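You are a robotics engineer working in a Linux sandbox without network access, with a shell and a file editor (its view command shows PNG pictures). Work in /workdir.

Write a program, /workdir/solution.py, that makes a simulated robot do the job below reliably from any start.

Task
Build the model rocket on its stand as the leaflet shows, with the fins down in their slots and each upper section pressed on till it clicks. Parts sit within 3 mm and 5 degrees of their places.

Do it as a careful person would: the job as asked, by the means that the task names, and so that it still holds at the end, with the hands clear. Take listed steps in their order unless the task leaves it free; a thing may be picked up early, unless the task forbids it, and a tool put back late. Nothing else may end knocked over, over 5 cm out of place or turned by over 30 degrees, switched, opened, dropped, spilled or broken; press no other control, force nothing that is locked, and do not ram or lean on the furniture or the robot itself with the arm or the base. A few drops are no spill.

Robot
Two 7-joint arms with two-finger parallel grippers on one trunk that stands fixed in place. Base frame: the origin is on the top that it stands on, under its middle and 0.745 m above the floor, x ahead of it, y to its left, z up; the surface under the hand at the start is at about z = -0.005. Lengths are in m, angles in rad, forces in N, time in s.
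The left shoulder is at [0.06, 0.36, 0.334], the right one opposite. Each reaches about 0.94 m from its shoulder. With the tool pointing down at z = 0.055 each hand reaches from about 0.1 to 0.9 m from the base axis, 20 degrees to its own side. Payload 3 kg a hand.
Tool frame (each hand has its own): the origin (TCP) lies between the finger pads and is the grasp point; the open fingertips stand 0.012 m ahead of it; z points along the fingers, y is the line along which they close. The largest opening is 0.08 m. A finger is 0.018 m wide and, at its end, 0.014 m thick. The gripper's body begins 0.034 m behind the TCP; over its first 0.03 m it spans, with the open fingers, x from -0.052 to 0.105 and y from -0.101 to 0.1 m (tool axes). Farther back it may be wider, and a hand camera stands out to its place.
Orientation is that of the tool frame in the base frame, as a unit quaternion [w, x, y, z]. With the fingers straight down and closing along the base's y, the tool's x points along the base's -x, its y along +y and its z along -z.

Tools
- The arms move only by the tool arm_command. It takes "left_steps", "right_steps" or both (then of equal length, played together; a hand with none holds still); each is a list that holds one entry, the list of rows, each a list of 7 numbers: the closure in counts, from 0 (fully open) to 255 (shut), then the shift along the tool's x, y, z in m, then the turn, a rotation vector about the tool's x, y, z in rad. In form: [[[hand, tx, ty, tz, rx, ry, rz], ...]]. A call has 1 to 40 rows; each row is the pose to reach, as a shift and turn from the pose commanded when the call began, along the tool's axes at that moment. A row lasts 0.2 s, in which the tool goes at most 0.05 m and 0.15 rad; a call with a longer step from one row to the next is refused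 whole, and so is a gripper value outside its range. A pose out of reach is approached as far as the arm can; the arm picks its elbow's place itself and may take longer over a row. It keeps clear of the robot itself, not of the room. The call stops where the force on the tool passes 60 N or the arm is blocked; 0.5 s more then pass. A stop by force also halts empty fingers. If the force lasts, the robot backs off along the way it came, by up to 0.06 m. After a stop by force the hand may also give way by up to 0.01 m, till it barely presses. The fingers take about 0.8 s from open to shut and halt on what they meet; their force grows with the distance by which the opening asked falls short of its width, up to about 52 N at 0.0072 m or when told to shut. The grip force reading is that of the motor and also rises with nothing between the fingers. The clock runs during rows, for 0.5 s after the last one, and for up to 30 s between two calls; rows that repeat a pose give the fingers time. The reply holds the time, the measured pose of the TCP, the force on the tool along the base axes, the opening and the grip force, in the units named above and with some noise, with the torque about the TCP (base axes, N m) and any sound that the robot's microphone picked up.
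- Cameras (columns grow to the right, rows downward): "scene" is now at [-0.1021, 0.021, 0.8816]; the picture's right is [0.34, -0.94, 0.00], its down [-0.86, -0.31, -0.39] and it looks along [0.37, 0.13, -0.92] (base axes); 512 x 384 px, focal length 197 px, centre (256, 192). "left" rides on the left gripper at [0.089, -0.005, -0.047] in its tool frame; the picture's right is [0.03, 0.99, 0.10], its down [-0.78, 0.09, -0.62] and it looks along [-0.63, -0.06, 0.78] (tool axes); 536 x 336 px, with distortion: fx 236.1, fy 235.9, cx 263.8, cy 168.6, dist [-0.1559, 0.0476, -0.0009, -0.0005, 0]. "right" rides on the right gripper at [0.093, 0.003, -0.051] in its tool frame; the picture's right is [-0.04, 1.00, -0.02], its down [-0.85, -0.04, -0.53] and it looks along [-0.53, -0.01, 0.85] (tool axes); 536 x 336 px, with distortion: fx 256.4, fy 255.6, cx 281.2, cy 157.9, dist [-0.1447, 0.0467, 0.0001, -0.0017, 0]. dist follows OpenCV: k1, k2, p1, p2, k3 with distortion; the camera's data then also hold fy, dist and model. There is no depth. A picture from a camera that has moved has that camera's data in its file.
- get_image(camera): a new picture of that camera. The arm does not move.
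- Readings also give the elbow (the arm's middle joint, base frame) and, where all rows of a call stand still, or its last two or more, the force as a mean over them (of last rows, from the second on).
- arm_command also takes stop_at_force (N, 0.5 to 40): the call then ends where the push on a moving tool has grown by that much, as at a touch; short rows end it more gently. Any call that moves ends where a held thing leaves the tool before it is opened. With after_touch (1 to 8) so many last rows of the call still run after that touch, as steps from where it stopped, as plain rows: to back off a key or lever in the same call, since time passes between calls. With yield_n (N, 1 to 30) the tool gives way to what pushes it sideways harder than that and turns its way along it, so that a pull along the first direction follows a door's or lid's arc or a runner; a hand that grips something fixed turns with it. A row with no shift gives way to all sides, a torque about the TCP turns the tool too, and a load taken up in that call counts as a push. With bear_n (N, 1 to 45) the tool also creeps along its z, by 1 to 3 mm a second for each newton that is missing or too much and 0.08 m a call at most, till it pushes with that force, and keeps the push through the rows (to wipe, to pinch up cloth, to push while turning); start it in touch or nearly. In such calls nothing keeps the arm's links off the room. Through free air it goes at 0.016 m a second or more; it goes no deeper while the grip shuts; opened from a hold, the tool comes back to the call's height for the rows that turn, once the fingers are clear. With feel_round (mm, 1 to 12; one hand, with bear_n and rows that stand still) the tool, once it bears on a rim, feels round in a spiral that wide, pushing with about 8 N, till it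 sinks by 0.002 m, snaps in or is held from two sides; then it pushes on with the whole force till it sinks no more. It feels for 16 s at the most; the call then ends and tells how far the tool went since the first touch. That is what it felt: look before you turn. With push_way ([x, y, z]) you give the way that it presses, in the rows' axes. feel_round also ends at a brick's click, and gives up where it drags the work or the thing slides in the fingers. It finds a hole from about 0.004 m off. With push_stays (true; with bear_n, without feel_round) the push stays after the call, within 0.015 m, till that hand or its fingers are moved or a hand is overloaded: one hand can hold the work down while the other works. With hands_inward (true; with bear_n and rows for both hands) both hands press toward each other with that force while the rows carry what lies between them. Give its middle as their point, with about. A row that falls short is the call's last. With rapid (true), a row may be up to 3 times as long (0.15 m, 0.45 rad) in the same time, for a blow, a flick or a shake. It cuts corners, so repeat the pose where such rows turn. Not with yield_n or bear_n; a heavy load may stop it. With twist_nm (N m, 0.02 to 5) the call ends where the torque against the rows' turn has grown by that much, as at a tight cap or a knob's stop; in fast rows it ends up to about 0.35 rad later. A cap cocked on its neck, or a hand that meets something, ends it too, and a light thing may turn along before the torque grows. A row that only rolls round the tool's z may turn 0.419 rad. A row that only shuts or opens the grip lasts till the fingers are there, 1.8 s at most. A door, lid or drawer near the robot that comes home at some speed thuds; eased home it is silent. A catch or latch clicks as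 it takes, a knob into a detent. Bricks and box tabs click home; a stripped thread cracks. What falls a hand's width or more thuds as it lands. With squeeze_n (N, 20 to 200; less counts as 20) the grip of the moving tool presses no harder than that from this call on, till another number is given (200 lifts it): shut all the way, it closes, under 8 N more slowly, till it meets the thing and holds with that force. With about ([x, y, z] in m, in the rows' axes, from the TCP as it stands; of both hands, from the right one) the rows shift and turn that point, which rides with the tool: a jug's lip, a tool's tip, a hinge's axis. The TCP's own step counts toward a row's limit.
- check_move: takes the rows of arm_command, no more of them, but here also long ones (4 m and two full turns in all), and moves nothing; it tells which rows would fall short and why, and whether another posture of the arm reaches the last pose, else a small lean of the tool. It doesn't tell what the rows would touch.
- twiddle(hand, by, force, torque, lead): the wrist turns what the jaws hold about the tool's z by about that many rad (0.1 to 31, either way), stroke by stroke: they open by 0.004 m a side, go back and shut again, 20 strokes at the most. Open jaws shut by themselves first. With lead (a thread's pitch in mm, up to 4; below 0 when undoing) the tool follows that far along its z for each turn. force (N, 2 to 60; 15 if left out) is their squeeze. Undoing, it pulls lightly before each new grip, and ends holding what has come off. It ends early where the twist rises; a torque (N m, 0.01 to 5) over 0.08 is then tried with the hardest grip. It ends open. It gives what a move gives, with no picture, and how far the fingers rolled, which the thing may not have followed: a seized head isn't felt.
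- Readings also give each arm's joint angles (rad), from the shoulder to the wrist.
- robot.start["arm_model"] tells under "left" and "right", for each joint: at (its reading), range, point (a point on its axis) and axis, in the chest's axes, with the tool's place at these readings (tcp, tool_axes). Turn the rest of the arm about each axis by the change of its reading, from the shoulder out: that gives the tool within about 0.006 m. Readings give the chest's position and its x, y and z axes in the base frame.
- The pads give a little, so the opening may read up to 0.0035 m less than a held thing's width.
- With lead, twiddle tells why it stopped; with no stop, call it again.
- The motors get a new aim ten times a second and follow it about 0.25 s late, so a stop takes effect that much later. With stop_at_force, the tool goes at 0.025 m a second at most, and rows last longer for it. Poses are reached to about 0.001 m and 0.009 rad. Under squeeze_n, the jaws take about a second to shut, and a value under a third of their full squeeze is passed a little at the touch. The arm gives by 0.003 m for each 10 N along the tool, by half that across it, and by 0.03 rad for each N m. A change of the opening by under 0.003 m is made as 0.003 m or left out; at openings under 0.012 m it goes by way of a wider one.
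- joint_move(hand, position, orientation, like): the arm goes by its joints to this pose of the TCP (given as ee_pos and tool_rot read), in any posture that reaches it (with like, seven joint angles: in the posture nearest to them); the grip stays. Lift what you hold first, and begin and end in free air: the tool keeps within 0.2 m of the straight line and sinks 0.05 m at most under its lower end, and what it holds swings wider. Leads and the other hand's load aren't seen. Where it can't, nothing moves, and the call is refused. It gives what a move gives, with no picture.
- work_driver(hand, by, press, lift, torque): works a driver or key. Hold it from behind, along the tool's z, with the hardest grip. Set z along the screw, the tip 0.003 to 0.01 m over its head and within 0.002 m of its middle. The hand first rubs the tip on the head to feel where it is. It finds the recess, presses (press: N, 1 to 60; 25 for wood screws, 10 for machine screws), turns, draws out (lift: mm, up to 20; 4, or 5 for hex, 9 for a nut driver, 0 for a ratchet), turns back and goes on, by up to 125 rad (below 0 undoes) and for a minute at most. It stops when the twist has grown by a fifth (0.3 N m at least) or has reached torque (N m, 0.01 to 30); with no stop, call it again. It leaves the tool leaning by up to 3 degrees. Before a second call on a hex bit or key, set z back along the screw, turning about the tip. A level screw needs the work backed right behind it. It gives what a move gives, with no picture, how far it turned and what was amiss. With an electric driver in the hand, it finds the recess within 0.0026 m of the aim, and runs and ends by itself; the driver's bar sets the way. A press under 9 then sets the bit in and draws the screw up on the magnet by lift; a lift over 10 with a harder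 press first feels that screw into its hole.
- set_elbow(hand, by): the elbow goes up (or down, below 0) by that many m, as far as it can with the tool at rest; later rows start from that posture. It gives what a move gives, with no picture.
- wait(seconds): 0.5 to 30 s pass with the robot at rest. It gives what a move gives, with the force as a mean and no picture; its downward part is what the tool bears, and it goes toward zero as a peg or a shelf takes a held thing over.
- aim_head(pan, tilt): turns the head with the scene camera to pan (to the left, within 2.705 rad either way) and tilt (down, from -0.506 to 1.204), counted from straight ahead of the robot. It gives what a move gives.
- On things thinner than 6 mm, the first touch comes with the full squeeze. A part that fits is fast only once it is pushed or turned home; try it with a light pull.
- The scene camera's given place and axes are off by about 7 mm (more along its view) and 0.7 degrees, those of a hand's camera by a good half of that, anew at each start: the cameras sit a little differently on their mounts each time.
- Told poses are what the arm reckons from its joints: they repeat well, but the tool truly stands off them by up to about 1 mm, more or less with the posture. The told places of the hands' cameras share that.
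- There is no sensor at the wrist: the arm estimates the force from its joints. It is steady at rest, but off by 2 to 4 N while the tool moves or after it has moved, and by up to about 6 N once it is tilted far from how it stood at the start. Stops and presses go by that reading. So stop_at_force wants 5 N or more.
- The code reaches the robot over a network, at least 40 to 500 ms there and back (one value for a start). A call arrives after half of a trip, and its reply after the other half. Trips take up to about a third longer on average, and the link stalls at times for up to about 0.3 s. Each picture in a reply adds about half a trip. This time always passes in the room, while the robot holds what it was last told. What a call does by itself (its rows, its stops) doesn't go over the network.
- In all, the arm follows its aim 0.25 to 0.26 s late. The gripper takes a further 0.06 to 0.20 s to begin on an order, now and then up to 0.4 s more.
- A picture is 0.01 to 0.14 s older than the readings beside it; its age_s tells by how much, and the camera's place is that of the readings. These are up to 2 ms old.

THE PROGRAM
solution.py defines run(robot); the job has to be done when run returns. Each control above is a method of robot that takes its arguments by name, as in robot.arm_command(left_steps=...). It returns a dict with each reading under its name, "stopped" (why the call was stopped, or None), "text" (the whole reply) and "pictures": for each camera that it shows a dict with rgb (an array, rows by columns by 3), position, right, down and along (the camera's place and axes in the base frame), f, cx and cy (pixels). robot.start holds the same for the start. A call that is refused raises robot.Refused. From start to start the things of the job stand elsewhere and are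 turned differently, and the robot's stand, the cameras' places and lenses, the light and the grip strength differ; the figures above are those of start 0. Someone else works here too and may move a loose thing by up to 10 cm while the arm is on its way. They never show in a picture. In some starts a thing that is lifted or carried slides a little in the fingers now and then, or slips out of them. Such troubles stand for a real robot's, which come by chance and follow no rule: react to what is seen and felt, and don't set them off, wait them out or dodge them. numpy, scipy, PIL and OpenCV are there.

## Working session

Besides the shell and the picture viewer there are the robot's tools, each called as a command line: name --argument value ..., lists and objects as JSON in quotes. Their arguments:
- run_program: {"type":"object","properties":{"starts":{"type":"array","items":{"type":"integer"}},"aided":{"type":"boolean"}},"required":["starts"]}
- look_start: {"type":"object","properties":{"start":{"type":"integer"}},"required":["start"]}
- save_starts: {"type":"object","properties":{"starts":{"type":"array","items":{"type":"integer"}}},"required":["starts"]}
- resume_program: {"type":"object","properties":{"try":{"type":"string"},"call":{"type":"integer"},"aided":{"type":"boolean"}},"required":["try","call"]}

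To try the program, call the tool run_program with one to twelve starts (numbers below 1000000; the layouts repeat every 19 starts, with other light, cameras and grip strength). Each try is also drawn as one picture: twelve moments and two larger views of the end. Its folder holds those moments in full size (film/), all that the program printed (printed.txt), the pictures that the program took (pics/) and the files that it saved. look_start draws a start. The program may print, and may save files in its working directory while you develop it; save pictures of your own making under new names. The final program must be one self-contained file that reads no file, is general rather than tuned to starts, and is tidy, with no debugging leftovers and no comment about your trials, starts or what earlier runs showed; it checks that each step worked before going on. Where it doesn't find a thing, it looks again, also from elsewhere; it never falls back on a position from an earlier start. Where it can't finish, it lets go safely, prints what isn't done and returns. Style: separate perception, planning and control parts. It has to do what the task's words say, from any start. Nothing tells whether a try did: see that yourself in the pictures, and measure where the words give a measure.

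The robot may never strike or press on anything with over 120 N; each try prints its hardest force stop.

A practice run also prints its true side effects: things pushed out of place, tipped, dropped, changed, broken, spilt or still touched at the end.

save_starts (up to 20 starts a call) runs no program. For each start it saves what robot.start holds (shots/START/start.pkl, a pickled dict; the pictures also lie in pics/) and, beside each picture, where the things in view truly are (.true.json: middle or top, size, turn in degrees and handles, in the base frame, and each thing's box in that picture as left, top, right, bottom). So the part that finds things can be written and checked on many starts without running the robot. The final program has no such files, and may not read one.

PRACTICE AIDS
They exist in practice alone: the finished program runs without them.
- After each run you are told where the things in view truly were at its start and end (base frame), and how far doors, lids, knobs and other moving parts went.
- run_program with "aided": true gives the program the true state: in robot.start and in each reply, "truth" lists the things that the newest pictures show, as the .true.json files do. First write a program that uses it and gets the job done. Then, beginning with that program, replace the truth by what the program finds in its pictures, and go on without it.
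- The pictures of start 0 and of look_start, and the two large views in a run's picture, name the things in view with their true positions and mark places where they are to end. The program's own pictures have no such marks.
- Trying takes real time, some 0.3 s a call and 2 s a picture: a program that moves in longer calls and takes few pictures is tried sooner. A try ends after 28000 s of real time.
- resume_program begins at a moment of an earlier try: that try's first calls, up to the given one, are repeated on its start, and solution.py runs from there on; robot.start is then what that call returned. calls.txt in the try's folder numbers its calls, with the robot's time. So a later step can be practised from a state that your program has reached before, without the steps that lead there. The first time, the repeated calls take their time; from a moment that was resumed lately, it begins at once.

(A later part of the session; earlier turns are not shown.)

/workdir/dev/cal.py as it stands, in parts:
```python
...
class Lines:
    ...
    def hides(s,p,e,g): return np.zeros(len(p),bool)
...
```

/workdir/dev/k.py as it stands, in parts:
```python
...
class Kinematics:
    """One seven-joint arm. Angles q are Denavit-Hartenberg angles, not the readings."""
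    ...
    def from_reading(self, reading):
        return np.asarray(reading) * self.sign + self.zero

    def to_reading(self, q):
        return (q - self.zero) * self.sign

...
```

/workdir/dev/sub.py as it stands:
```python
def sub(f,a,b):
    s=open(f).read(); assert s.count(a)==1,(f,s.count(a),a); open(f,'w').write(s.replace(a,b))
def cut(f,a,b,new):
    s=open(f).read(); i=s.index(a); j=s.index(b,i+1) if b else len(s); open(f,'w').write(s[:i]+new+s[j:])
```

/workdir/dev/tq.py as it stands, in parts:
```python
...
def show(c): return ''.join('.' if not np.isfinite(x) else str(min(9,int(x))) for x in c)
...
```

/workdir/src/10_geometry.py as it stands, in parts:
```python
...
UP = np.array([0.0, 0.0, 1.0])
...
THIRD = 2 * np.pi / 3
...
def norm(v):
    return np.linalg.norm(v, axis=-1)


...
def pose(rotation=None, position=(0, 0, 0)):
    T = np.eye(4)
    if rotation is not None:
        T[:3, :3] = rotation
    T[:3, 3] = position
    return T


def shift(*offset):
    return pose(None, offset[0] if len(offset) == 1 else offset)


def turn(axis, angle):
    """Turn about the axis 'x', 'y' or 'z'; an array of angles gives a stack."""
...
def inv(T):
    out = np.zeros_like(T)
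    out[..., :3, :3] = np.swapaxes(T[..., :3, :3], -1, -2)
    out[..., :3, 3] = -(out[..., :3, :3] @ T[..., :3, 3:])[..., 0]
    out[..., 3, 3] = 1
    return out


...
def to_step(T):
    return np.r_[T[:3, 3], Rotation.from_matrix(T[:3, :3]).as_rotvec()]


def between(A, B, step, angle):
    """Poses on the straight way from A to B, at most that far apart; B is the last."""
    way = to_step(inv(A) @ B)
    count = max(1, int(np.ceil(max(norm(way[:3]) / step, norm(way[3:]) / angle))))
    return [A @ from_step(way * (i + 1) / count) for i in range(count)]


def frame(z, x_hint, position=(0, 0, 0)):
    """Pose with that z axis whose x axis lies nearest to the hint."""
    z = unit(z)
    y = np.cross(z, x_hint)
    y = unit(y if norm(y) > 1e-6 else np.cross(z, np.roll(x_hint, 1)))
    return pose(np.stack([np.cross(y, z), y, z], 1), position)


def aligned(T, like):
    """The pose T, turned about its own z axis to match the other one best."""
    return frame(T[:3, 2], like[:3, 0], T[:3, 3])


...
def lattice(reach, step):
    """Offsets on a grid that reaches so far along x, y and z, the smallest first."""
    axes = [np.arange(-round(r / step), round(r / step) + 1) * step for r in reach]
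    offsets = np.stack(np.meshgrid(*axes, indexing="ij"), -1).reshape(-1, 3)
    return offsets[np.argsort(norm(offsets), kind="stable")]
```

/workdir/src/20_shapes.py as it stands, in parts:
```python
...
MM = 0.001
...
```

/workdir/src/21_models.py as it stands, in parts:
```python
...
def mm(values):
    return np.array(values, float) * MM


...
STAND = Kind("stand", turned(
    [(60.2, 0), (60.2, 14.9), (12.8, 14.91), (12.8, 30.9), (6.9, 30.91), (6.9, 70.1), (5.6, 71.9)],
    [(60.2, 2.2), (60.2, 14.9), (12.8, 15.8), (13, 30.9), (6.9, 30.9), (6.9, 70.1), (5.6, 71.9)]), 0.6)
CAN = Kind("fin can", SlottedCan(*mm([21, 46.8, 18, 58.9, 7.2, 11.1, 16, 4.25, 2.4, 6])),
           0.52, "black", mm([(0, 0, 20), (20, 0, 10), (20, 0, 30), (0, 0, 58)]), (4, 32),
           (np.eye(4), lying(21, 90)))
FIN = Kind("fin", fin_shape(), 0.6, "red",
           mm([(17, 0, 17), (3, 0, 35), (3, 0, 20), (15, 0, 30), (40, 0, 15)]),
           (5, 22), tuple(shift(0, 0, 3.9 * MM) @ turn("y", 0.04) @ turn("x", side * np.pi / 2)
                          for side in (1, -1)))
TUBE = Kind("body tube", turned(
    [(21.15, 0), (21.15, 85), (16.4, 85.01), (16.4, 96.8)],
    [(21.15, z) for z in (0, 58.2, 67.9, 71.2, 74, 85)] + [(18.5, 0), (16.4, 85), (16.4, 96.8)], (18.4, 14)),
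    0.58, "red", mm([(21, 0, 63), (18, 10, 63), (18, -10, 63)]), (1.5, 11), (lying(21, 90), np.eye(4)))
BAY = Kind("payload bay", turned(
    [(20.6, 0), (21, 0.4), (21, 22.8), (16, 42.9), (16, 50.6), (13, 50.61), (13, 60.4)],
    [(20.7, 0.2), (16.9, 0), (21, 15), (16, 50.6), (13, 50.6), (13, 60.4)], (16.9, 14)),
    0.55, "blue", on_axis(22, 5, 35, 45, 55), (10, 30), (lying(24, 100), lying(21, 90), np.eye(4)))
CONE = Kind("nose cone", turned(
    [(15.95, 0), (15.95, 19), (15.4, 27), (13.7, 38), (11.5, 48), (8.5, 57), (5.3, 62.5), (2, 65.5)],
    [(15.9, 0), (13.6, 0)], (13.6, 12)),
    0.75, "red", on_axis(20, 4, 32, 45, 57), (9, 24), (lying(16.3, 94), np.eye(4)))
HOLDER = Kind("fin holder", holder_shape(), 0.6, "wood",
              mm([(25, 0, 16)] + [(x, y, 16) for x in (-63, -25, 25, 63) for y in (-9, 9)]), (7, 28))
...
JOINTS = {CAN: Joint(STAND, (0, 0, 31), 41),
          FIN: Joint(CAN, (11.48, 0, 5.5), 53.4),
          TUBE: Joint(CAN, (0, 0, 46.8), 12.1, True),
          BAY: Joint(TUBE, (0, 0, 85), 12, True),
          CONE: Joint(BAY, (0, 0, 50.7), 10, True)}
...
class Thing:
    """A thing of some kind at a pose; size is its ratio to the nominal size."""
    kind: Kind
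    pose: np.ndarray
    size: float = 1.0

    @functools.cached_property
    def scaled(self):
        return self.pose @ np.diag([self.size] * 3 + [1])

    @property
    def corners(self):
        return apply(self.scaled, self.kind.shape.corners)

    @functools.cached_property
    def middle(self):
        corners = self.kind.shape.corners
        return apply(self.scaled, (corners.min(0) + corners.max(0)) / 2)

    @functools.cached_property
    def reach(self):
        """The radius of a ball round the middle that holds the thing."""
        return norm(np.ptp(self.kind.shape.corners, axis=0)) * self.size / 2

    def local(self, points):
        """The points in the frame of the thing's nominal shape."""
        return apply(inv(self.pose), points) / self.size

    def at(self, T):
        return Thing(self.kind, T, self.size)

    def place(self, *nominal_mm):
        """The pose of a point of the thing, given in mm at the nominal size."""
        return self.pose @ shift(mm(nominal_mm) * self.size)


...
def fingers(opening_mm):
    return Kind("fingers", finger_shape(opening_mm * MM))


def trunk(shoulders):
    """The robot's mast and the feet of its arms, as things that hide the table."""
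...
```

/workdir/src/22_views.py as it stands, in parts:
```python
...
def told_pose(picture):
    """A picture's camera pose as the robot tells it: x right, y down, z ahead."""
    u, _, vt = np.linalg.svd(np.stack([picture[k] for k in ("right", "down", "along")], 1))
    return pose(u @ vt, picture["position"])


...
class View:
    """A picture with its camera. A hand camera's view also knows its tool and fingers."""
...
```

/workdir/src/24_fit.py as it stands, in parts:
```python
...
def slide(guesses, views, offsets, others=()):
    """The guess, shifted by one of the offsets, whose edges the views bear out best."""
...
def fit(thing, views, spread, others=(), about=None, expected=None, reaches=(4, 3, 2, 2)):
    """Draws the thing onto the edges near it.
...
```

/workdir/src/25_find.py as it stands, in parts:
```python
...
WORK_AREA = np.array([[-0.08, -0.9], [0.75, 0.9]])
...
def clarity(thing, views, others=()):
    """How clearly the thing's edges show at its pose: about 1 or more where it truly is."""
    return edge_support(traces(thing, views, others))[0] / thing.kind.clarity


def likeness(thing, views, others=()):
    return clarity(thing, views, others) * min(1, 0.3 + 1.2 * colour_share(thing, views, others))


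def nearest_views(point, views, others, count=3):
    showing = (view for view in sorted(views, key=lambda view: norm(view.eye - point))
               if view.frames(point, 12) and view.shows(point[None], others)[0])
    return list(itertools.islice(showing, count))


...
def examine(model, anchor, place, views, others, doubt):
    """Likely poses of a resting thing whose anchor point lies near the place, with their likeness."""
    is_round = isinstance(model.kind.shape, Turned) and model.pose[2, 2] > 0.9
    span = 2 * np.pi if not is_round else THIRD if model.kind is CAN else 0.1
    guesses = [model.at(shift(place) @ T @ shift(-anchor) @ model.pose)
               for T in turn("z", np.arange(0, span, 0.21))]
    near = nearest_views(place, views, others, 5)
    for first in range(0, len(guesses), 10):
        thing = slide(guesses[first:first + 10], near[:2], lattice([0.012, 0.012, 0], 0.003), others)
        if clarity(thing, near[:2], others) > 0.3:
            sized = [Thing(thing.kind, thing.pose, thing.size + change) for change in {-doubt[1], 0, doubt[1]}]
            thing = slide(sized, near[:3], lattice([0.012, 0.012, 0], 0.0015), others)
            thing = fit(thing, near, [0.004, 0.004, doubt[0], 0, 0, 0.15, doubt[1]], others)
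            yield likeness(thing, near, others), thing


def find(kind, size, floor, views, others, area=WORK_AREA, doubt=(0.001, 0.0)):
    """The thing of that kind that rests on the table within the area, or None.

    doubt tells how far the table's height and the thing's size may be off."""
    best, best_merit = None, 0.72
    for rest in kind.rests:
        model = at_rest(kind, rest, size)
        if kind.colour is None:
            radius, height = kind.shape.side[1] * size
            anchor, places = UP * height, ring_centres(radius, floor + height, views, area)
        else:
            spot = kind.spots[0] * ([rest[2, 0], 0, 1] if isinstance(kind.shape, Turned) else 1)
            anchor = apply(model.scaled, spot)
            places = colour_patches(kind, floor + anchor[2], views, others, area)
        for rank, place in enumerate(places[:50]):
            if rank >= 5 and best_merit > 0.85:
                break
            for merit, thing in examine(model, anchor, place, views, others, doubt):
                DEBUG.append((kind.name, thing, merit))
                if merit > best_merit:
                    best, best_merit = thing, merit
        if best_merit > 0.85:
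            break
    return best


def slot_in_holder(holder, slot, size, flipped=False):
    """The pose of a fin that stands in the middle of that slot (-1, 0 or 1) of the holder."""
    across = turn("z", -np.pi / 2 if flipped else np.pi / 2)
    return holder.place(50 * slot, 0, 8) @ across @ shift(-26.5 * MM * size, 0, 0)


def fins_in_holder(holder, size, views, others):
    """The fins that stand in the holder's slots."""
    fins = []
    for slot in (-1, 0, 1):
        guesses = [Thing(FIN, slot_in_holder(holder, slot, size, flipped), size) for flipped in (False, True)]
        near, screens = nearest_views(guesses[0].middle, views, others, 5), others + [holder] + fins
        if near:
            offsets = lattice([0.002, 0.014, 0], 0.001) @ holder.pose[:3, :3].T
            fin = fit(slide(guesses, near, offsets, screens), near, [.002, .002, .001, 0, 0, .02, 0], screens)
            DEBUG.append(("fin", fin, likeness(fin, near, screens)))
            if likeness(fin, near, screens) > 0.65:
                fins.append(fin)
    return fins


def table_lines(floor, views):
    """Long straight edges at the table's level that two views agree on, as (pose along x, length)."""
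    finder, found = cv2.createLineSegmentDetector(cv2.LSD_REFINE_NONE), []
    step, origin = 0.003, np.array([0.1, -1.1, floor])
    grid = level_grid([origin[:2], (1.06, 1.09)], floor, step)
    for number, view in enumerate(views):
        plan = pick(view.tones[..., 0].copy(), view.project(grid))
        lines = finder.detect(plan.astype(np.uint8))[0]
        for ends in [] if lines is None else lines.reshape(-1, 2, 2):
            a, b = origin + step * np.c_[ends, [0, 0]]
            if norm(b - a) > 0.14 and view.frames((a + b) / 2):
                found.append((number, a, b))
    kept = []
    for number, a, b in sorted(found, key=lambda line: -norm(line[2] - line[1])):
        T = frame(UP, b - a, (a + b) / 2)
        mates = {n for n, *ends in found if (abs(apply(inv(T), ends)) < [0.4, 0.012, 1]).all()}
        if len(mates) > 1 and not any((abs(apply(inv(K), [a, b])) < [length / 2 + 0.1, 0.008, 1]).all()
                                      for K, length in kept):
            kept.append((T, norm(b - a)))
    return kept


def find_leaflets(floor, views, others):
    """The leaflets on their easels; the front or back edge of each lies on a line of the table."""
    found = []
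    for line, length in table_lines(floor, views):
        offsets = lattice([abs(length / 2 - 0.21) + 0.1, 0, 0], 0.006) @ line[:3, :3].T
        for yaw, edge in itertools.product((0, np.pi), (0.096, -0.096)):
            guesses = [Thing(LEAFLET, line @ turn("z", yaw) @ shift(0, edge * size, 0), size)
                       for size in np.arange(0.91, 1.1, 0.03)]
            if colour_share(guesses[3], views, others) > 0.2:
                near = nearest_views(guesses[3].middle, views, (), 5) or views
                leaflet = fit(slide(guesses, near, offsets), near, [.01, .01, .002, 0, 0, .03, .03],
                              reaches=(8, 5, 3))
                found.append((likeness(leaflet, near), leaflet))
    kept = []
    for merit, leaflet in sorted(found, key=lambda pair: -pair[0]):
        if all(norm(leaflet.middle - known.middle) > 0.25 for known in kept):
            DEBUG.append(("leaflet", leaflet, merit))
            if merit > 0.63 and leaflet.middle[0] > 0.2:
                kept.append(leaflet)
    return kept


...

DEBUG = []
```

```bash
cd /workdir && grep -rhi -m3 -E "check|short|reach" runs/*/printed.txt | cut -c1-700 | head -20; echo ----; cat runs/011_start0/printed.txt | cut -c1-230 | head -120
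```

```text
{'stopped': None, 'text': "right hand would fall short: row 2, 3 (row 2: the arm would meet the robot's body; short by 0.104 m and 0.0 rad; no clear posture reaches the last pose from here; it does with the tool turned by [-0.07, 0.192, 0.175] rad about the base axes)", 'right hand would fall short': "row 2, 3 (row 2: the arm would meet the robot's body; short by 0.104 m and 0.0 rad; no clear posture reaches the last pose from here; it does with the tool turned by [-0.07, 0.192, 0.175] rad about the base axes)", 'truth': [{'name': 'rocket stand', 'centre': [0.243, 0.085, 0.029], 'size': [0.115, 0.115, 0.069], 'yaw': -99.0, 'tilt': 0, 'foot_top_z': [-0.005, 0.063]}, {'name': 'fin can', 'centr
right hand out of reach, approached as far as the arm can: row 10 (row 10: joint 2, 4 at its end (1 is at the shoulder); short by 0.022 m and 0.122 rad)
right hand out of reach, approached as far as the arm can: row 4 (row 4: joint 4 at its end (1 is at the shoulder); short by 0.005 m and 0.07 rad)
right hand out of reach, approached as far as the arm can: row 9 (row 9: joint 7 at its end (1 is at the shoulder); short by 0.007 m and 0.175 rad)
    ac 12 1 dq [ 0.054 -0.005 -0.018 -0.059 -0.02   0.008 -0.021] vs minnorm [ 0.001  0.004 -0.     0.    -0.005 -0.001  0.004] ['right hand out of reach, approached as far as the arm can: row 6 (row 6: the arm would meet the other arm; short by 0.008 m and 0.017 rad)']
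    ac 12 1 dq [-0.274  0.101  0.384  0.187 -0.146 -0.063  0.263] vs minnorm [-0.152  0.207  0.308 -0.001 -0.218  0.004  0.159] ['right hand out of reach, approached as far as the arm can: row 9 (row 9: the arm would meet the other arm; short by 0.005 m and 0.017 rad)']
at t196.8 err [ 3.83 -0.23  5.93 -0.87 -0.26 -4.83] F [ 1.6 -1.  -0.4] w 0.0703 0.1 None ["right hand out of reach, approached as far as the arm can: row 5 (row 5: the arm would meet the robot's body; short by 0.007 m and 0.0 rad)"]
again t197.7 err [ 3.83 -0.23  6.23 -0.87 -0.26 -4.83] F [ 1.7 -1.  -0.4] w 0.0703 0.1 None ["right hand out of reach, approached as far as the arm can: row 1 (row 1: the arm would meet the robot's body; short by 0.007 m and 0.0 rad)"]
----
   go 54 [0.04] [1.189]
   go 56 [0.04] [1.189]
   go 27 [0.04] [0.947]
   go 39 [0.04] [1.152]
   go 80 [0.04] [0.506]
   go 80 [0.04] [0.518]
   go 47 [0.04] [0.595]
   fit stand [0.56 0.45 0.71] [-0. -0. -0.] size 0.9511 support [0.69]
   go 109 [0.039] [0.785]
jm t42.1 err [-0.4  -0.01  0.03 -2.44  1.44  1.27] F [-0.6  0.2 -0.5] w 0.0699 0.0 None []
mv t44.7 err [ 0.4   0.21  0.23 -1.94 -0.5   1.27] F [ 0.1 -0.7  0. ] w 0.0699 0.0 None []
rest t45.8 err [-0.    0.11  0.13 -1.94 -0.5  -6.97] F [ 0.  -0.3 -0.4] w 0.0699 0.1 None []
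   fit can [-0.07  0.53  0.57] [-0.    0.   -0.35] size 0.9511 support [0.66]
at t47.4 err [-0.13 -0.23 -0.34 -2.43  1.44 -0.81] F [0.7 0.2 0.6] w 0.0699 0.0 None []
again t48.2 err [-0.23 -0.23  0.06  4.37 -0.95  5.5 ] F [ 0.6  0.5 -0.3] w 0.0699 0.2 None []
shut t49.8 err [-0.23 -0.23 -0.14  3.88  0.99  5.5 ] F [ 0.4  0.4 -0.4] w 0.04 52.2 None []
lift t51.2   F [ 0.2 -0.1 -1.3] w 0.04 51.5 None []
   fit can [-0.22 -0.1  -0.34] [-0.03  0.37 -0.04] size 0.9511 support [0.57]
   go 278 [0.007] [0.634]
   fit stand [-0.32  0.32  0.09] [ 0.05  0.03 -0.01] size 0.9511 support [0.69]
above t60.5 err [ 0.58 -0.29 42.37  5.22 -0.26  0.43] F [ 0.3  0.4 -0.8] w 0.04 52.6 None []
above t61.3 err [-0.62 -0.19 42.07 -5.48  0.98  0.4 ] F [-0.2  0.6 -0.8] w 0.04 52.1 None []
   fit can [0.06 0.03 0.04] [ 0.   -0.01  0.03] size 0.9511 support [0.52]
down t64.0 err [-0.12 -0.09 34.37  2.77  1.15  0.43] F [ 0.8 -0.3 -1.2] w 0.04 52.3 None []
down t65.2 err [-0.02 -0.09 30.47  2.77  1.15  0.43] F [ 1.  -0.2 -1.2] w 0.04 52.0 None []
down t69.2 err [0.48 0.11 0.87 2.77 1.15 0.43] F [ 0.5 -0.6  0.8] w 0.04 52.4 stopped in row 17 (right hand): the force on the tool changed by as much as was asked; the commanded pose now lies on the row's line, as far along as th
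rest t70.3 err [0.58 0.11 0.87 2.77 1.15 0.43] F [ 0.3 -0.1  0.4] w 0.04 52.0 None []
   truth [('tand', [0.243, 0.085, 0.029], -99.0, 0), (' can', [0.244, 0.086, 0.053], 120.0, 0)]
open t71.8 err [ 0.48  0.21  0.87 -3.55  1.51  0.41] F [ 0.5 -0.1  0. ] w 0.0599 0.2 None []
   fit can [ 0.69 -0.15  0.92] [-0.11  0.18  0.15] size 0.9511 support [0.69]
   truth [('tand', [0.243, 0.085, 0.029], -99.0, 0), (' can', [0.244, 0.085, 0.053], 120.0, 0)]
   go 26 [0.036] [0.64]
jm t81.6 err [-0.2  -0.59 -0.45 -3.6   2.   -3.53] F [ 0.8  0.3 -0.3] w 0.03 0.1 None []
mv t84.1 err [ 0.52  0.37  0.48  0.51  1.46 -1.85] F [ 1.1 -0.2  0.3] w 0.03 0.1 None []
rest t85.2 err [ 0.52  0.47  0.38 -1.47  1.72 -1.7 ] F [1.1 0.  0. ] w 0.03 0.1 None []
   fit fin0 [-0.11 -0.17  0.27] [-0.14  0.02  0.3 ] size 0.9511 support [0.72]
at t87.0 err [ 0.15 -0.59 -0.41  0.69 -6.73  3.11] F [ 0.4 -0.5  0.7] w 0.03 0.1 None []
again t87.8 err [-0.65  0.81  0.89  1.71  1.18  3.18] F [0.8 0.1 0.6] w 0.03 0.1 None []
shut t89.0 err [-0.35  0.51  0.49  1.71  1.18  3.18] F [ 1.  -0.5  0. ] w 0.0033 52.1 None []
lift t90.4   F [ 0.7 -1.   0. ] w 0.0033 52.0 None []
   fit fin0 [-0.5   0.17  0.41] [-0.76  0.28 -0.01] size 0.9511 support [0.86]
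   go 27 [-0.001] [0.821]
   fit can [-0.15  0.02  0.19] [ 0.22 -0.15 -0.03] size 0.9511 support [0.66]
above t101.3 err [ 0.42  0.22 53.35 -1.9  -1.36  0.06] F [ 0.4  0.6 -0.2] w 0.0033 52.8 None []
above t102.0 err [ 0.32  0.02 53.45 -1.9  -1.36  0.06] F [ 0.4  0.8 -0.2] w 0.0033 51.9 None []
   fit fin0 [ 0.26 -0.87  0.71] [-0.15 -0.5   0.05] size 0.9511 support [0.9]
down t104.9 err [-0.88  0.72 50.45 -1.9  -1.36  0.06] F [0.2 1.1 0. ] w 0.0033 52.5 stopped in row 4 (right hand): the force on the tool changed by as much as was asked; the commanded pose now lies on the row's line, as far along 
rest t106.0 err [-0.88  0.72 50.45 -1.9  -1.36  0.06] F [0.3 0.9 0. ] w 0.0033 52.0 None []
   truth [('tand', [0.243, 0.085, 0.029], -99.0, 0), (' can', [0.244, 0.085, 0.053], 120.0, 0), (' fin', [0.243, 0.121, 0.101], 91.0, 1)]
open t107.3 err [-0.88  0.72 50.45 -1.9  -1.36  0.06] F [ 0.5  1.1 -0.6] w 0.0233 0.2 None []
   fit fin0 [-0. -0. -0.] [-0. -0. -0.] size 0.9511 support [-0.07]
   truth [('tand', [0.243, 0.085, 0.029], -99.0, 0), (' can', [0.244, 0.085, 0.053], 120.0, 0)]
   go 31 [0.04] [0.52]
jm t114.0 err [-0.1  -0.49 -0.05  5.    2.73  2.08] F [ 1.2 -0.9  0.3] w 0.0303 0.0 None []
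mv t116.4 err [-0.28  0.07 -0.32 -3.17  1.8   2.66] F [-0.3  0.4 -0.6] w 0.0303 0.2 None []
rest t117.5 err [ 0.02  0.27 -0.12 -5.15  2.06  2.81] F [-0.1  0.3 -0.6] w 0.0303 0.1 None []
   fit fin1 [ 0.32 -0.38  0.09] [-0.08 -0.1   0.32] size 0.9511 support [0.73]
at t119.3 err [-0.13 -0.17  0.13 -4.76 -4.1  -2.79] F [ 0.1 -0.7 -0.6] w 0.0303 0.0 None []
again t120.1 err [ 0.17 -0.37  0.33  7.11 -5.63 -3.67] F [ 0.5 -0.4 -1.1] w 0.0303 0.0 None []
shut t121.5 err [ 0.07 -0.37  0.23  7.11 -5.63 -3.67] F [ 0.6 -0.5 -0.7] w 0.003 51.8 None []
lift t122.7   F [-0.4 -1.  -0.6] w 0.0033 52.0 None []
   fit fin1 [-0.14 -0.11  0.55] [-0.44  0.21  0.09] size 0.9511 support [0.84]
   go 26 [-0.002] [0.516]
   fit can [ 0.12 -0.19  0.09] [-0.1   0.13 -0.33] size 0.9511 support [0.66]
above t137.7 err [-0.08  0.35 53.46  5.2   5.08 -0.6 ] F [0.1 0.7 0.5] w 0.0033 52.4 None []
above t138.5 err [ 0.62 -0.55 53.56 -0.85 -2.72 -3.16] F [ 0.2  0.6 -0.1] w 0.0033 51.9 None []
   fit fin1 [0.57 0.59 0.62] [ 0.36  0.18 -0.  ] size 0.9511 support [0.91]
down t141.2 err [-0.28  0.25 46.46  4.9  -3.35  5.47] F [-0.3 -0.2 -1.1] w 0.0033 52.2 None []
down t142.4 err [-0.08  0.35 41.96 -0.59  3.55 -1.02] F [-0.1 -0.5 -0.8] w 0.0033 51.9 None []
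down t147.8 err [ 0.12 -0.05 -0.44 -0.44  3.58 -2.95] F [-1.1  0.   1.4] w 0.0033 52.2 stopped in row 23 (right hand): the force on the tool changed by as much as was asked; the commanded pose now lies on the row's line, as far al
rest t148.8 err [ 0.12 -0.05 -0.44 -0.44  3.58 -2.95] F [-1.1  0.1  0.8] w 0.0033 52.2 None []
   truth [('tand', [0.243, 0.085, 0.029], -99.0, 0), (' can', [0.244, 0.085, 0.053], 121.0, 0)]
open t150.2 err [ 0.12 -0.05 -0.44 -0.44  3.58 -2.95] F [-1.2  0.3  0.7] w 0.0233 0.1 None []
   fit fin1 [ 0.22  0.26 -0.22] [ 0.05  0.01 -0.23] size 0.9511 support [0.89]
   truth [('tand', [0.243, 0.085, 0.029], -99.0, 0), (' can', [0.244, 0.085, 0.053], 121.0, 0), (' fin', [0.213, 0.068, 0.05], -150.0, 1)]
   go 36 [0.04] [0.454]
jm t158.6 err [ 0.   -0.29 -0.15  2.5  -0.96  2.19] F [ 0.2  0.6 -0.6] w 0.0303 0.0 None []
mv t161.1 err [-0.08 -0.23 -0.02 -2.03 -0.21 -5.68] F [ 1.  -0.1 -0.6] w 0.0303 0.1 None []
rest t162.1 err [-0.08 -0.03 -0.02 -4.01  0.05 -5.53] F [ 1.1 -0.3 -0.7] w 0.0303 0.1 None []
   fit fin2 [-0.23 -0.2   0.9 ] [ 0.1  -0.   -0.36] size 0.9511 support [0.7]
at t164.0 err [-0.04  0.02 -0.42  2.26 -0.96  2.13] F [ 0.6  0.4 -0.2] w 0.0303 0.0 None []
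again t164.8 err [-0.34  0.42  0.58  2.26 -0.96  2.13] F [ 0.6  0.7 -0.4] w 0.0303 0.1 None []
shut t166.2 err [-0.34  0.42  0.58  2.26 -0.96  2.13] F [ 0.8  0.8 -0.4] w 0.0033 52.1 None []
lift t167.6   F [-0.3 -0.3  0.5] w 0.0033 52.1 None []
   fit fin2 [-0.07  0.39  0.27] [-0.76  0.13 -0.05] size 0.9511 support [0.86]
   go 21 [-0.002] [0.624]
   fit can [-0.46  0.16 -0.27] [ 0.04 -0.08  0.76] size 0.9511 support [0.57]
above t177.9 err [-0.29 -0.26 54.01 -1.59  0.72  1.04] F [0.9 0.9 1. ] w 0.0033 52.0 None []
above t178.7 err [ 0.41  0.94 53.61 -0.16 -1.71  0.84] F [0.4 0.3 0.7] w 0.0033 52.3 None []
   fit fin2 [-0.13 -0.11  0.14] [-0.33  0.11  0.01] size 0.9511 support [0.82]
down t181.4 err [ 0.91  0.34 50.91  2.27 -0.29  0.75] F [ 0.4 -0.1  0.7] w 0.0033 51.9 stopped in row 4 (right hand): the force on the tool changed by as much as was asked; the commanded pose now lies on the row's line, as far alo
rest t182.5 err [ 0.11  0.14 50.81  2.27 -0.29  0.75] F [ 0.5 -0.4  0.6] w 0.0033 51.7 None []
   truth [('tand', [0.243, 0.085, 0.029], -99.0, 0), (' can', [0.244, 0.085, 0.053], 121.0, 0), (' fin', [0.213, 0.068, 0.05], -150.0, 1), (' fin', [0.275, 0.068, 0.101], -29.0, 0)]
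open t183.8 err [ 0.11  0.24 50.81  2.27 -0.29  0.75] F [ 0.4 -0.3  0.7] w 0.0233 0.1 None []
   fit fin2 [ 0.06  0.12 -0.84] [ 0.02 -0.01 -0.15] size 0.9511 support [0.92]
   truth [('tand', [0.243, 0.085, 0.029], -99.0, 0), (' can', [0.244, 0.086, 0.053], 121.0, 0), (' fin', [0.213, 0.068, 0.05], -150.0, 1), (' fin', [0.274, 0.068, 0.05], -29.0, 1)]
   go 19 [0.026] [0.811]
jm t191.5 err [-0.34 -0.3  -0.22  4.84  1.49  4.54] F [ 1.9 -1.   0.2] w 0.0703 0.1 None []
mv t193.9 err [ 0.13  0.24  0.47  1.74 -0.2   1.16] F [1.2 0.2 0.1] w 0.0703 0.1 None []
rest t195.0 err [-0.07  0.24  0.07 -0.19 -0.05  1.68] F [ 1.  -0.1  0.2] w 0.0703 0.0 None []
   fit tube [-0.21  0.2   0.19] [0.07 0.48 0.37] size 0.9511 support [0.86]
at t196.8 err [ 3.83 -0.23  5.93 -0.87 -0.26 -4.83] F [ 1.6 -1.  -0.4] w 0.0703 0.1 None ["right hand out of reach, approached as far as the arm can: row 5 (row 5: the arm would meet the robot's body; short by 0.007 m and 0.0 rad)
again t197.7 err [ 3.83 -0.23  6.23 -0.87 -0.26 -4.83] F [ 1.7 -1.  -0.4] w 0.0703 0.1 None ["right hand out of reach, approached as far as the arm can: row 1 (row 1: the arm would meet the robot's body; short by 0.007 m and 0.0 r
shut t199.1 err [ 3.83 -0.23  6.13 -0.87 -0.26 -4.83] F [ 1.6 -0.8 -0.5] w 0.0392 52.2 None []
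lift t200.3   F [ 0.7 -1.1  0.1] w 0.0392 52.1 None []
   fit tube [ 0.11  0.46 -1.04] [-0.17 -1.18 -0.16] size 0.9511 support [0.88]
   go 235 [0.033] [0.598]
   fit can [ 0.23 -0.12  0.27] [-0.12 -0.03  0.03] size 0.9511 support [0.65]
above t214.9 err [-0.33 -0.05 13.34  2.04  3.37  6.42] F [ 3.9  1.6 -1.7] w 0.0392 52.0 None []
above t215.8 err [-0.83  0.15 14.94 -5.84  3.72 -2.62] F [ 3.8  1.8 -1.8] w 0.0392 52.0 None []
   fit tube [-0.04 -0.08 -0.  ] [-0.17  0.02 -0.  ] size 0.9511 support [0.75]
down t218.5 err [ 0.07 -0.25  7.84  3.01 -4.64 -4.47] F [ 3.8  1.8 -0.5] w 0.0392 51.9 None []
down t219.7 err [-0.03 -0.25  2.54  3.27 -4.22  5.5 ] F [ 4.3  1.9 -0.2] w 0.0392 51.5 None []
down t221.0 err [ 0.47  0.25  0.94 -2.25  4.91  0.91] F [2.8 1.4 0.7] w 0.0392 52.8 stopped in row 3 (right hand): the force on the tool changed by as much as was asked; the commanded pose now lies on the row's line, as far along 
rest t222.1 err [ 0.47  0.25  0.94 -2.25  4.91  0.91] F [2.9 1.  0.5] w 0.0392 51.6 None []
   truth [('tand', [0.243, 0.085, 0.029], -99.0, 0), (' can', [0.244, 0.086, 0.053], 120.0, 0), (' fin', [0.274, 0.068, 0.05], -30.0, 1), ('tube', [0.244, 0.085, 0.118], 60.0, 0)]
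press 15 t224.2 err [ 0.67  0.65  0.84 -9.22  8.06  0.49] F [2.7 1.3 0.6] w 0.0392 52.0 stopped in row 7 (right hand): the force on the tool changed by as much as was asked; the commanded pose now lies on the row's line, as far al
   truth [('tand', [0.243, 0.085, 0.029], -99.0, 0), (' can', [0.244, 0.086, 0.053], 120.0, 0), (' fin', [0.274, 0.068, 0.05], -30.0, 1), ('tube', [0.244, 0.086, 0.118], 60.0, 0)]
press 15 t226.3 err [ 0.37 -0.15  1.04 -0.76  7.78  1.07] F [ 3.5  1.6 -0.2] w 0.0392 51.6 stopped in row 7 (right hand): the force on the tool changed by as much as was asked; the commanded pose now lies on the row's line, as far
   truth [('tand', [0.243, 0.085, 0.029], -99.0, 0), (' can', [0.244, 0.086, 0.053], 120.0, 0), (' fin', [0.274, 0.068, 0.05], -30.0, 1), ('tube', [0.244, 0.085, 0.118], 60.0, 1)]
```

```bash
cd /workdir && cp -r src old/src_0104_1510 && cat > src/26_scene.py <<'E'
# ======================================================================================
# PERCEPTION: what is known of the table
# ======================================================================================

FINS = ("fin 1", "fin 2", "fin 3")
PARTS = {CAN.name: CAN, **dict.fromkeys(FINS, FIN), TUBE.name: TUBE, BAY.name: BAY, CONE.name: CONE}
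KIT = {HOLDER.name: HOLDER, STAND.name: STAND, **PARTS}


def around(point, reach):
    return point[:2] + np.array([[-reach], [reach]])


def swivelled(thing, pivot, angles):
    """The thing, turned by each angle about the upright through the pivot."""
    return [thing.at(T) for T in shift(pivot) @ turn("z", angles) @ shift(-pivot) @ thing.pose]


class Scene:
    """The table's height, the kit's size, and each thing where it was last seen."""

    def __init__(self, shoulders):
        self.floor, self.size = -0.005, 1.0
        self.robot, self.leaflets, self.clutter = trunk(shoulders), [], []
        self.things, self.lost = {}, {}
        self.built = [STAND.name]

    def others(self, *names):
        return self.robot + self.leaflets + [t for name, t in self.things.items() if name not in names]

    def loose(self, kind):
        """The names of the parts of that kind that are not in the rocket yet."""
        return [name for name in PARTS if PARTS[name] is kind and name not in self.built]

    @property
    def yard(self):
        """The rectangle that holds the kit."""
        points = [thing.middle[:2] for thing in {**self.lost, **self.things}.values()] or [(-1, 0)]
        return np.array([np.min(points, 0), np.max(points, 0)])

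    def open_to(self, point, eye):
        """Whether neither the robot nor a leaflet stands between the point and the eye."""
        return not any(thing.kind.shape.hides(thing.local(point[None]), thing.local(eye), 0.004)[0]
                       for thing in self.robot + self.leaflets)

    def seats(self, kind):
        """The free places in the rocket for a part of that kind."""
        joint = JOINTS[kind]
        top = self.things[joint.base.name].place(0, 0, joint.seat[2] + joint.depth)
        top = frame(UP, top[:3, 0], top[:3, 3])
        down = shift(mm([joint.seat[0], 0, -joint.depth]) * self.size)
        seats = top @ turn("z", np.arange(3 if kind is FIN else 1) * THIRD) @ down
        taken = [self.things[name].pose for name in self.built if name in FINS and kind is FIN]
        return np.array([T for T in seats if all(T[:3, 0] @ fin[:3, 0] < 0.5 for fin in taken)])

    def seat(self, kind, like):
        """The free place for a part of that kind that is most like the pose."""
        seat = max(self.seats(kind), key=lambda T: T[:3, 0] @ like[:3, 0])
        return seat if kind is FIN else aligned(seat, like)

    def group(self, name):
        """The names of the things that stand together with this one: the rocket, or the holder and its fins."""
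        if name in self.built:
            return self.built
        holder = self.things.get(HOLDER.name)
        rack = [other_name for other_name in (HOLDER.name, *FINS) if holder and other_name in self.things
                and (abs(holder.local(self.things[other_name].middle)) < [0.06, 0.016, 0.04]).all()]
        return rack if name in rack else [name]

    def lose(self, name):
        for member in self.group(name):
            self.lost[member] = self.things.pop(member)

    def move(self, name, thing):
        """Notes a thing's new pose. With a part of the rocket, the others shift and turn too."""
        if name in self.built:
            old, new = (frame(UP, T[:3, 0], T[:3, 3] * [1, 1, 0]) for T in (self.things[name].pose, thing.pose))
            for member in self.built:
                self.things[member] = self.things[member].at(new @ inv(old) @ self.things[member].pose)
        self.things[name] = thing

    def track(self, name, views):
        """Refits a resting thing near its known pose; False if the views do not show it there."""
        thing, others = self.things[name], self.others(name)
        yaws = np.array([0, -0.08, 0.08, -0.16, 0.16])
        if thing.stands_round:
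            yaws = np.arange(-10, 10) * THIRD / 20 if thing.kind is CAN else yaws[:1]
        guess = slide(swivelled(thing, thing.middle, yaws), views, lattice([0.01, 0.01, 0], 0.0008), others)
        found = fit(guess, views, [0.002, 0.002, 0.0015, 0.004, 0.004, 0.05, 0], others)
        if likeness(found, views, others) < 0.7:
            return False
        self.move(name, found)
        return True

    def gauge(self, views):
        """Takes the kit's size and the table's height from close views of the bare stand."""
        stand, others = self.things[STAND.name], self.others(STAND.name)
        sized = [Thing(STAND, stand.pose, stand.size + change) for change in np.arange(-3, 4) * 0.012]
        stand = slide(sized, views, lattice([0.005] * 3, 0.001), others)
        stand = self.things[STAND.name] = fit(stand, views, [0.003, 0.003, 0.003, 0, 0, 0, 0.02], others)
        for name, thing in self.things.items():
            if thing is not stand:
                sized = Thing(thing.kind, thing.pose, thing.size if thing.kind is HOLDER else stand.size)
                offset = np.r_[(thing.middle - sized.middle)[:2], stand.pose[2, 3] - self.floor]
                self.things[name] = sized.at(shift(offset) @ thing.pose)
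        self.floor, self.size = stand.pose[2, 3], stand.size

    def survey(self, views, area=WORK_AREA):
        """Adds what the views show, within the area, of the things that are missing."""
        for name in (HOLDER.name, STAND.name, *FINS, TUBE.name, CONE.name, BAY.name, CAN.name):
            thing = None if name in self.things else self.seek(name, views, area)
            if thing:
                self.things[name], before = thing, self.lost.pop(name, None)
                if name == STAND.name and before:
                    self.restore_rocket(before, views)
                elif name == STAND.name:
                    self.floor, self.size = thing.pose[2, 3], thing.size

    def seek(self, name, views, area):
        kind, others = KIT[name], self.others()
        if kind is FIN and HOLDER.name in self.things:
            fin = fin_in_holder(self.things[HOLDER.name], self.size, views, others)
            if fin or name not in self.lost:
                return fin
        if name in self.lost:
            return find(kind, self.lost[name].size, self.floor, views, others, area)
        gauged = STAND.name in self.things and kind is not HOLDER
        return find(kind, self.size, self.floor, views, others, area, (0.001, 0) if gauged else (0.004, 0.04))

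    def restore_rocket(self, old_stand, views):
        """Puts the built parts onto the stand where it was found again, turned as the views show."""
        pivot, yaws = self.things[STAND.name].middle, np.radians(np.arange(0, 360, 3))
        parts = {name: self.lost.pop(name) for name in self.built[1:]}
        turned_parts = [swivelled(part.at(shift(pivot - old_stand.middle) @ part.pose), pivot, yaws)
                        for part in parts.values()]
        if parts:
            self.things.update(zip(parts, max(zip(*turned_parts), key=lambda group: sum(
                clarity(part, views, set(group) - {part}) for part in group if part.kind in (CAN, FIN)))))

    def on_rocket(self, name, views):
        """The part as it sits at or over a free place in the rocket, and its height over that; or None."""
        kind, others, best, best_merit = PARTS[name], self.others(name), None, 0.7
        depth = JOINTS[kind].depth * MM * self.size
        for seat in self.seats(kind):
            part = Thing(kind, shift(0, 0, depth / 2 - 0.0025) @ seat, self.size)
            guesses = swivelled(part, part.middle, np.arange(20 if kind is CAN else 1) * THIRD / 20)
            part = slide(guesses, views, lattice([0.001, 0.001, depth / 2], 0.001), others)
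            part = slide([part], views, lattice([0.002] * 3, 0.0007), others)
            part = fit(part, views, [0.001, 0.001, 0.002, 0.01, 0.01, 0.05, 0], others)
            merit = likeness(part, views, others)
            if merit > best_merit:
                best, best_merit = (part, part.pose[2, 3] - seat[2, 3]), merit
        return best

    def in_hand(self, part, view):
        """Refits a part that is given in the tool frame; also tells whether it has slid in the fingers."""
        tool, others = view.tool, self.others()
        near = fit(part.at(tool @ part.pose), [view], [0.0007, 0.0002, 0.0007, 0.003, 0.01, 0.003, 0], others, tool)
        guesses = [part.at(T) for T in tool @ turn("y", np.arange(-10, 11) * 0.04) @ part.pose]
        far = slide(guesses, [view], lattice([0.014, 0, 0.014], 0.001) @ tool[:3, :3].T, others)
        far = fit(far, [view], [0.003, 0.0002, 0.003, 0.003, 0.04, 0.003, 0], others, tool)
        slid = clarity(far, [view], others) > clarity(near, [view], others) + 0.1
        return part.at(inv(tool) @ (far if slid else near).pose), slid


E
cat > /tmp/e.py <<'E'
exec(open('/workdir/dev/sub.py').read())
f='/workdir/src/25_find.py'
cut(f,'def fins_in_holder','def table_lines','''def fin_in_holder(holder, size, views, others):
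    """A fin that stands in a slot of the holder and is none of the other things, or None."""
    for slot in (-1, 0, 1):
        guesses = [Thing(FIN, slot_in_holder(holder, slot, size, flipped), size) for flipped in (False, True)]
        near = nearest_views(guesses[0].middle, views, others, 5)
        if near and all(norm(t.middle - guesses[0].middle) > 0.025 for t in others if t.kind is FIN):
            offsets = lattice([0.002, 0.014, 0], 0.001) @ holder.pose[:3, :3].T
            fin = fit(slide(guesses, near, offsets, others), near, [.002, .002, .001, 0, 0, .02, 0], others)
            if likeness(fin, near, others) > 0.65:
                return fin
    return None


''')
sub(f,"                DEBUG.append((kind.name, thing, merit))\n","")
sub(f,'''        if all(norm(leaflet.middle - known.middle) > 0.25 for known in kept):
            DEBUG.append(("leaflet", leaflet, merit))
            if merit > 0.63 and leaflet.middle[0] > 0.2:
                kept.append(leaflet)
''','''        apart = all(norm(leaflet.middle - known.middle) > 0.25 for known in kept)
        if apart and merit > 0.63 and leaflet.middle[0] > 0.2:
            kept.append(leaflet)
''')
sub(f,"DEBUG = []\n\n","")
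sub(f,'''    is_round = isinstance(model.kind.shape, Turned) and model.pose[2, 2] > 0.9
    span = 2 * np.pi if not is_round else THIRD if model.kind is CAN else 0.1
''','''    span = 2 * np.pi if not model.stands_round else THIRD if model.kind is CAN else 0.1
''')
f='/workdir/src/21_models.py'
sub(f,'''    def local(self, points):
        """The points in the frame of the thing''','''    @property
    def stands_round(self):
        return isinstance(self.kind.shape, Turned) and abs(self.pose[2, 2]) > 0.7

    def local(self, points):
        """The points in the frame of the thing''')
sub(f,'''           (5, 22), tuple(shift(0, 0, 3.9 * MM) @ turn("y", 0.04) @ turn("x", side * np.pi / 2)
                          for side in (1, -1)))''','''           (5, 22), (np.eye(4), *shift(0, 0, 3.9 * MM) @ turn("y", 0.04) @ turn("x", [np.pi / 2, -np.pi / 2])))''')
E
python3 /tmp/e.py
cat > src/60_arm.py <<'E'
# ======================================================================================
# CONTROL: one arm
# ======================================================================================

class Trouble(Exception):
    """A step did not work."""


class Dropped(Trouble):
    """The part has left the hand."""


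@dataclasses.dataclass
class Load:
    """A part in the hand, given in the tool frame: as it was taken, and as it was last seen."""

    name: str
    hold: Hold
    taken: Thing
    seen: Thing


class Arm:
    """Moves one arm and its gripper and takes pictures with its camera."""

    FULL_OPENING = 0.08
    MOST_ROWS = 40

    def __init__(self, robot, side, readings):
        self.robot, self.side, self.readings = robot, side, readings
        self.kin = Kinematics(robot.start, side)
        self.mount = self.told_mount = inv(self.tool) @ told_pose(robot.start["pictures"][side])
        self.aim, self.opening = self.tool, self.FULL_OPENING
        self.load, self.clicks = None, 0

    def reading(self, name):
        return np.array(self.readings[f"{self.side}_{name}"])

    @property
    def tool(self):
        return pose(Rotation.from_quat(np.roll(self.reading("tool_rot"), -1)).as_matrix(),
                    self.reading("ee_pos"))

    @property
    def q(self):
        return self.kin.from_reading(self.reading("joint angles"))

    @property
    def width(self):
        return float(self.reading("width"))

    @property
    def force(self):
        return self.reading("ft_force")

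    def note(self, reply):
        """Takes in a reply's readings and sounds; tells whether the call ran to its end."""
        self.readings.update(reply)
        self.clicks += bool(re.search(r"heard:.*(snap|click)", reply["text"]))
        return not reply["stopped"]

    def check_load(self, stopped):
        if self.load and stopped:
            self.rest()
        if self.load and self.width < 0.35 * self.load.hold.width:
            raise Dropped(f"{self.load.name} has slipped out of the fingers")

    def steps(self, poses):
        closure = round(255 * (1 - self.opening / self.FULL_OPENING))
        return {f"{self.side}_steps": [[[closure] + to_step(inv(self.aim) @ T).tolist() for T in poses]]}

    def play(self, poses, **options):
        """Runs through the tool poses, one row each; False if the hand was stopped on the way."""
        for first in range(0, len(poses), self.MOST_ROWS):
            rows = poses[first:first + self.MOST_ROWS]
            through = self.note(self.robot.arm_command(**self.steps(rows), **options))
            short = "out of reach" in self.readings["text"] and norm((self.tool - rows[-1])[:3, 3]) > 2 * MM
            self.aim = self.tool if short else rows[-1] if through else self.nearest_on([self.aim, *rows])
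            self.check_load(not through)
            if short and through:
                raise Trouble(f"the {self.side} arm does not reach that far")
            if not through:
                return False
        return True

    def nearest_on(self, way):
        """The pose on the way at which the robot holds the tool after a stop."""
        poses = np.array([T for A, B in zip(way, way[1:]) for T in between(A, B, 0.1 * MM, 0.005)])
        return poses[norm((poses - self.tool)[:, :3] @ np.diag([0.05] * 3 + [1])).sum(1).argmin()]

    def move(self, *goals, speed=0.1, **options):
        """Goes on straight ways through the goals; False if the hand was stopped."""
        legs = zip((self.aim, *goals), goals)
        return self.play([T for A, B in legs for T in between(A, B, 0.2 * speed, 0.1)], **options)

    def reaches(self, *goals):
        return "fall short" not in self.robot.check_move(**self.steps(goals))["text"]

    def grip(self, opening):
        if opening != self.opening:
            self.opening = opening
            self.play([self.aim] * 2)

    def hop(self, q):
        """Goes to the posture by the joints; False if the robot refuses that."""
        T = self.kin.tool(q)
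        try:
            through = self.note(self.robot.joint_move(
                hand=self.side, position=T[:3, 3].tolist(), like=self.kin.to_reading(q).tolist(),
                orientation=np.roll(Rotation.from_matrix(T[:3, :3]).as_quat(), 1).tolist()))
        except self.robot.Refused:
            return False
        self.aim = T if through else self.tool
        self.check_load(not through)
        if not through:
            raise Trouble(f"the {self.side} arm was stopped on its way")
        return True

    def rest(self, seconds=0.5):
        self.note(self.robot.wait(seconds=seconds))

    def look(self):
        """A view from the hand's camera, taken while the hand stands still."""
        for _ in range(3):
            self.rest()
            picture = self.robot.get_image(camera=self.side)["pictures"][self.side]
            tool = told_pose(picture) @ inv(self.told_mount)
            if (abs(to_step(inv(self.tool) @ tool)) < [0.4 * MM] * 3 + [0.004] * 3).all():
                break
        self.check_load(False)
        view = View(picture, tool, self.width)
        view.place(tool @ self.mount)
        return view


E
grep -rh "stopped in row" runs/01[234]*/printed.txt | head -3 | cut -c1-900; grep -rh -B1 -A1 "heard" runs/01[234]*/printed.txt | head -8 | cut -c1-600; grep -rh "'text'" runs/*/printed.txt | cut -c1-200 | head
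```

```text
     [(' can', [0.244, 0.086, 0.053], 121.0, 0), (' fin', [0.184, 0.238, 0.014], 121.0, 0), (' fin', [0.274, 0.068, 0.05], -29.0, 1), ('tube', [0.244, 0.086, 0.118], 60.0, 0), (' bay', [0.369, 0.06, 0.013], -77.0, 100), ('cone', [0.371, 0.148, 0.008], 31.0, 94)]
press 35 t237.1 [-0.1  0.1 -0.7 -4.   4.   5.5] F [ 4.   1.7 -2. ] M [ 0.04  0.28 -0.4 ] w 0.0392 ['heard: snap'] STOP
     [(' can', [0.244, 0.086, 0.054], 121.0, 0), (' fin', [0.184, 0.238, 0.014], 121.0, 0), (' fin', [0.274, 0.068, 0.05], -29.0, 1), ('tube', [0.244, 0.086, 0.117], 60.0, 0), (' bay', [0.369, 0.06, 0.013], -77.0, 100), ('cone', [0.371, 0.148, 0.008], 31.0, 94)]
dict_keys(['stopped', 'text', 'time_s', 'left_ee_pos', 'left_tool_rot', 'left_ft_force', 'left_wrist_torque', 'left_width', 'left_grasp_force', 'left_joint angles', 'left_elbow', 'right_ee_pos', 'righ
dict_keys(['stopped', 'text', 'taken', 'truth', 'pictures'])
{'stopped': None, 'text': "right hand would fall short: row 2, 3 (row 2: the arm would meet the robot's body; short by 0.104 m and 0.0 rad; no clear posture reaches the last pose from here; it does wi
['stopped', 'text', 'time_s', 'left_ee_pos', 'left_tool_rot', 'left_ft_force', 'left_mean force', 'left_wrist_torque', 'left_width', 'left_grasp_force', 'left_joint angles', 'left_elbow', 'right_ee_po
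```

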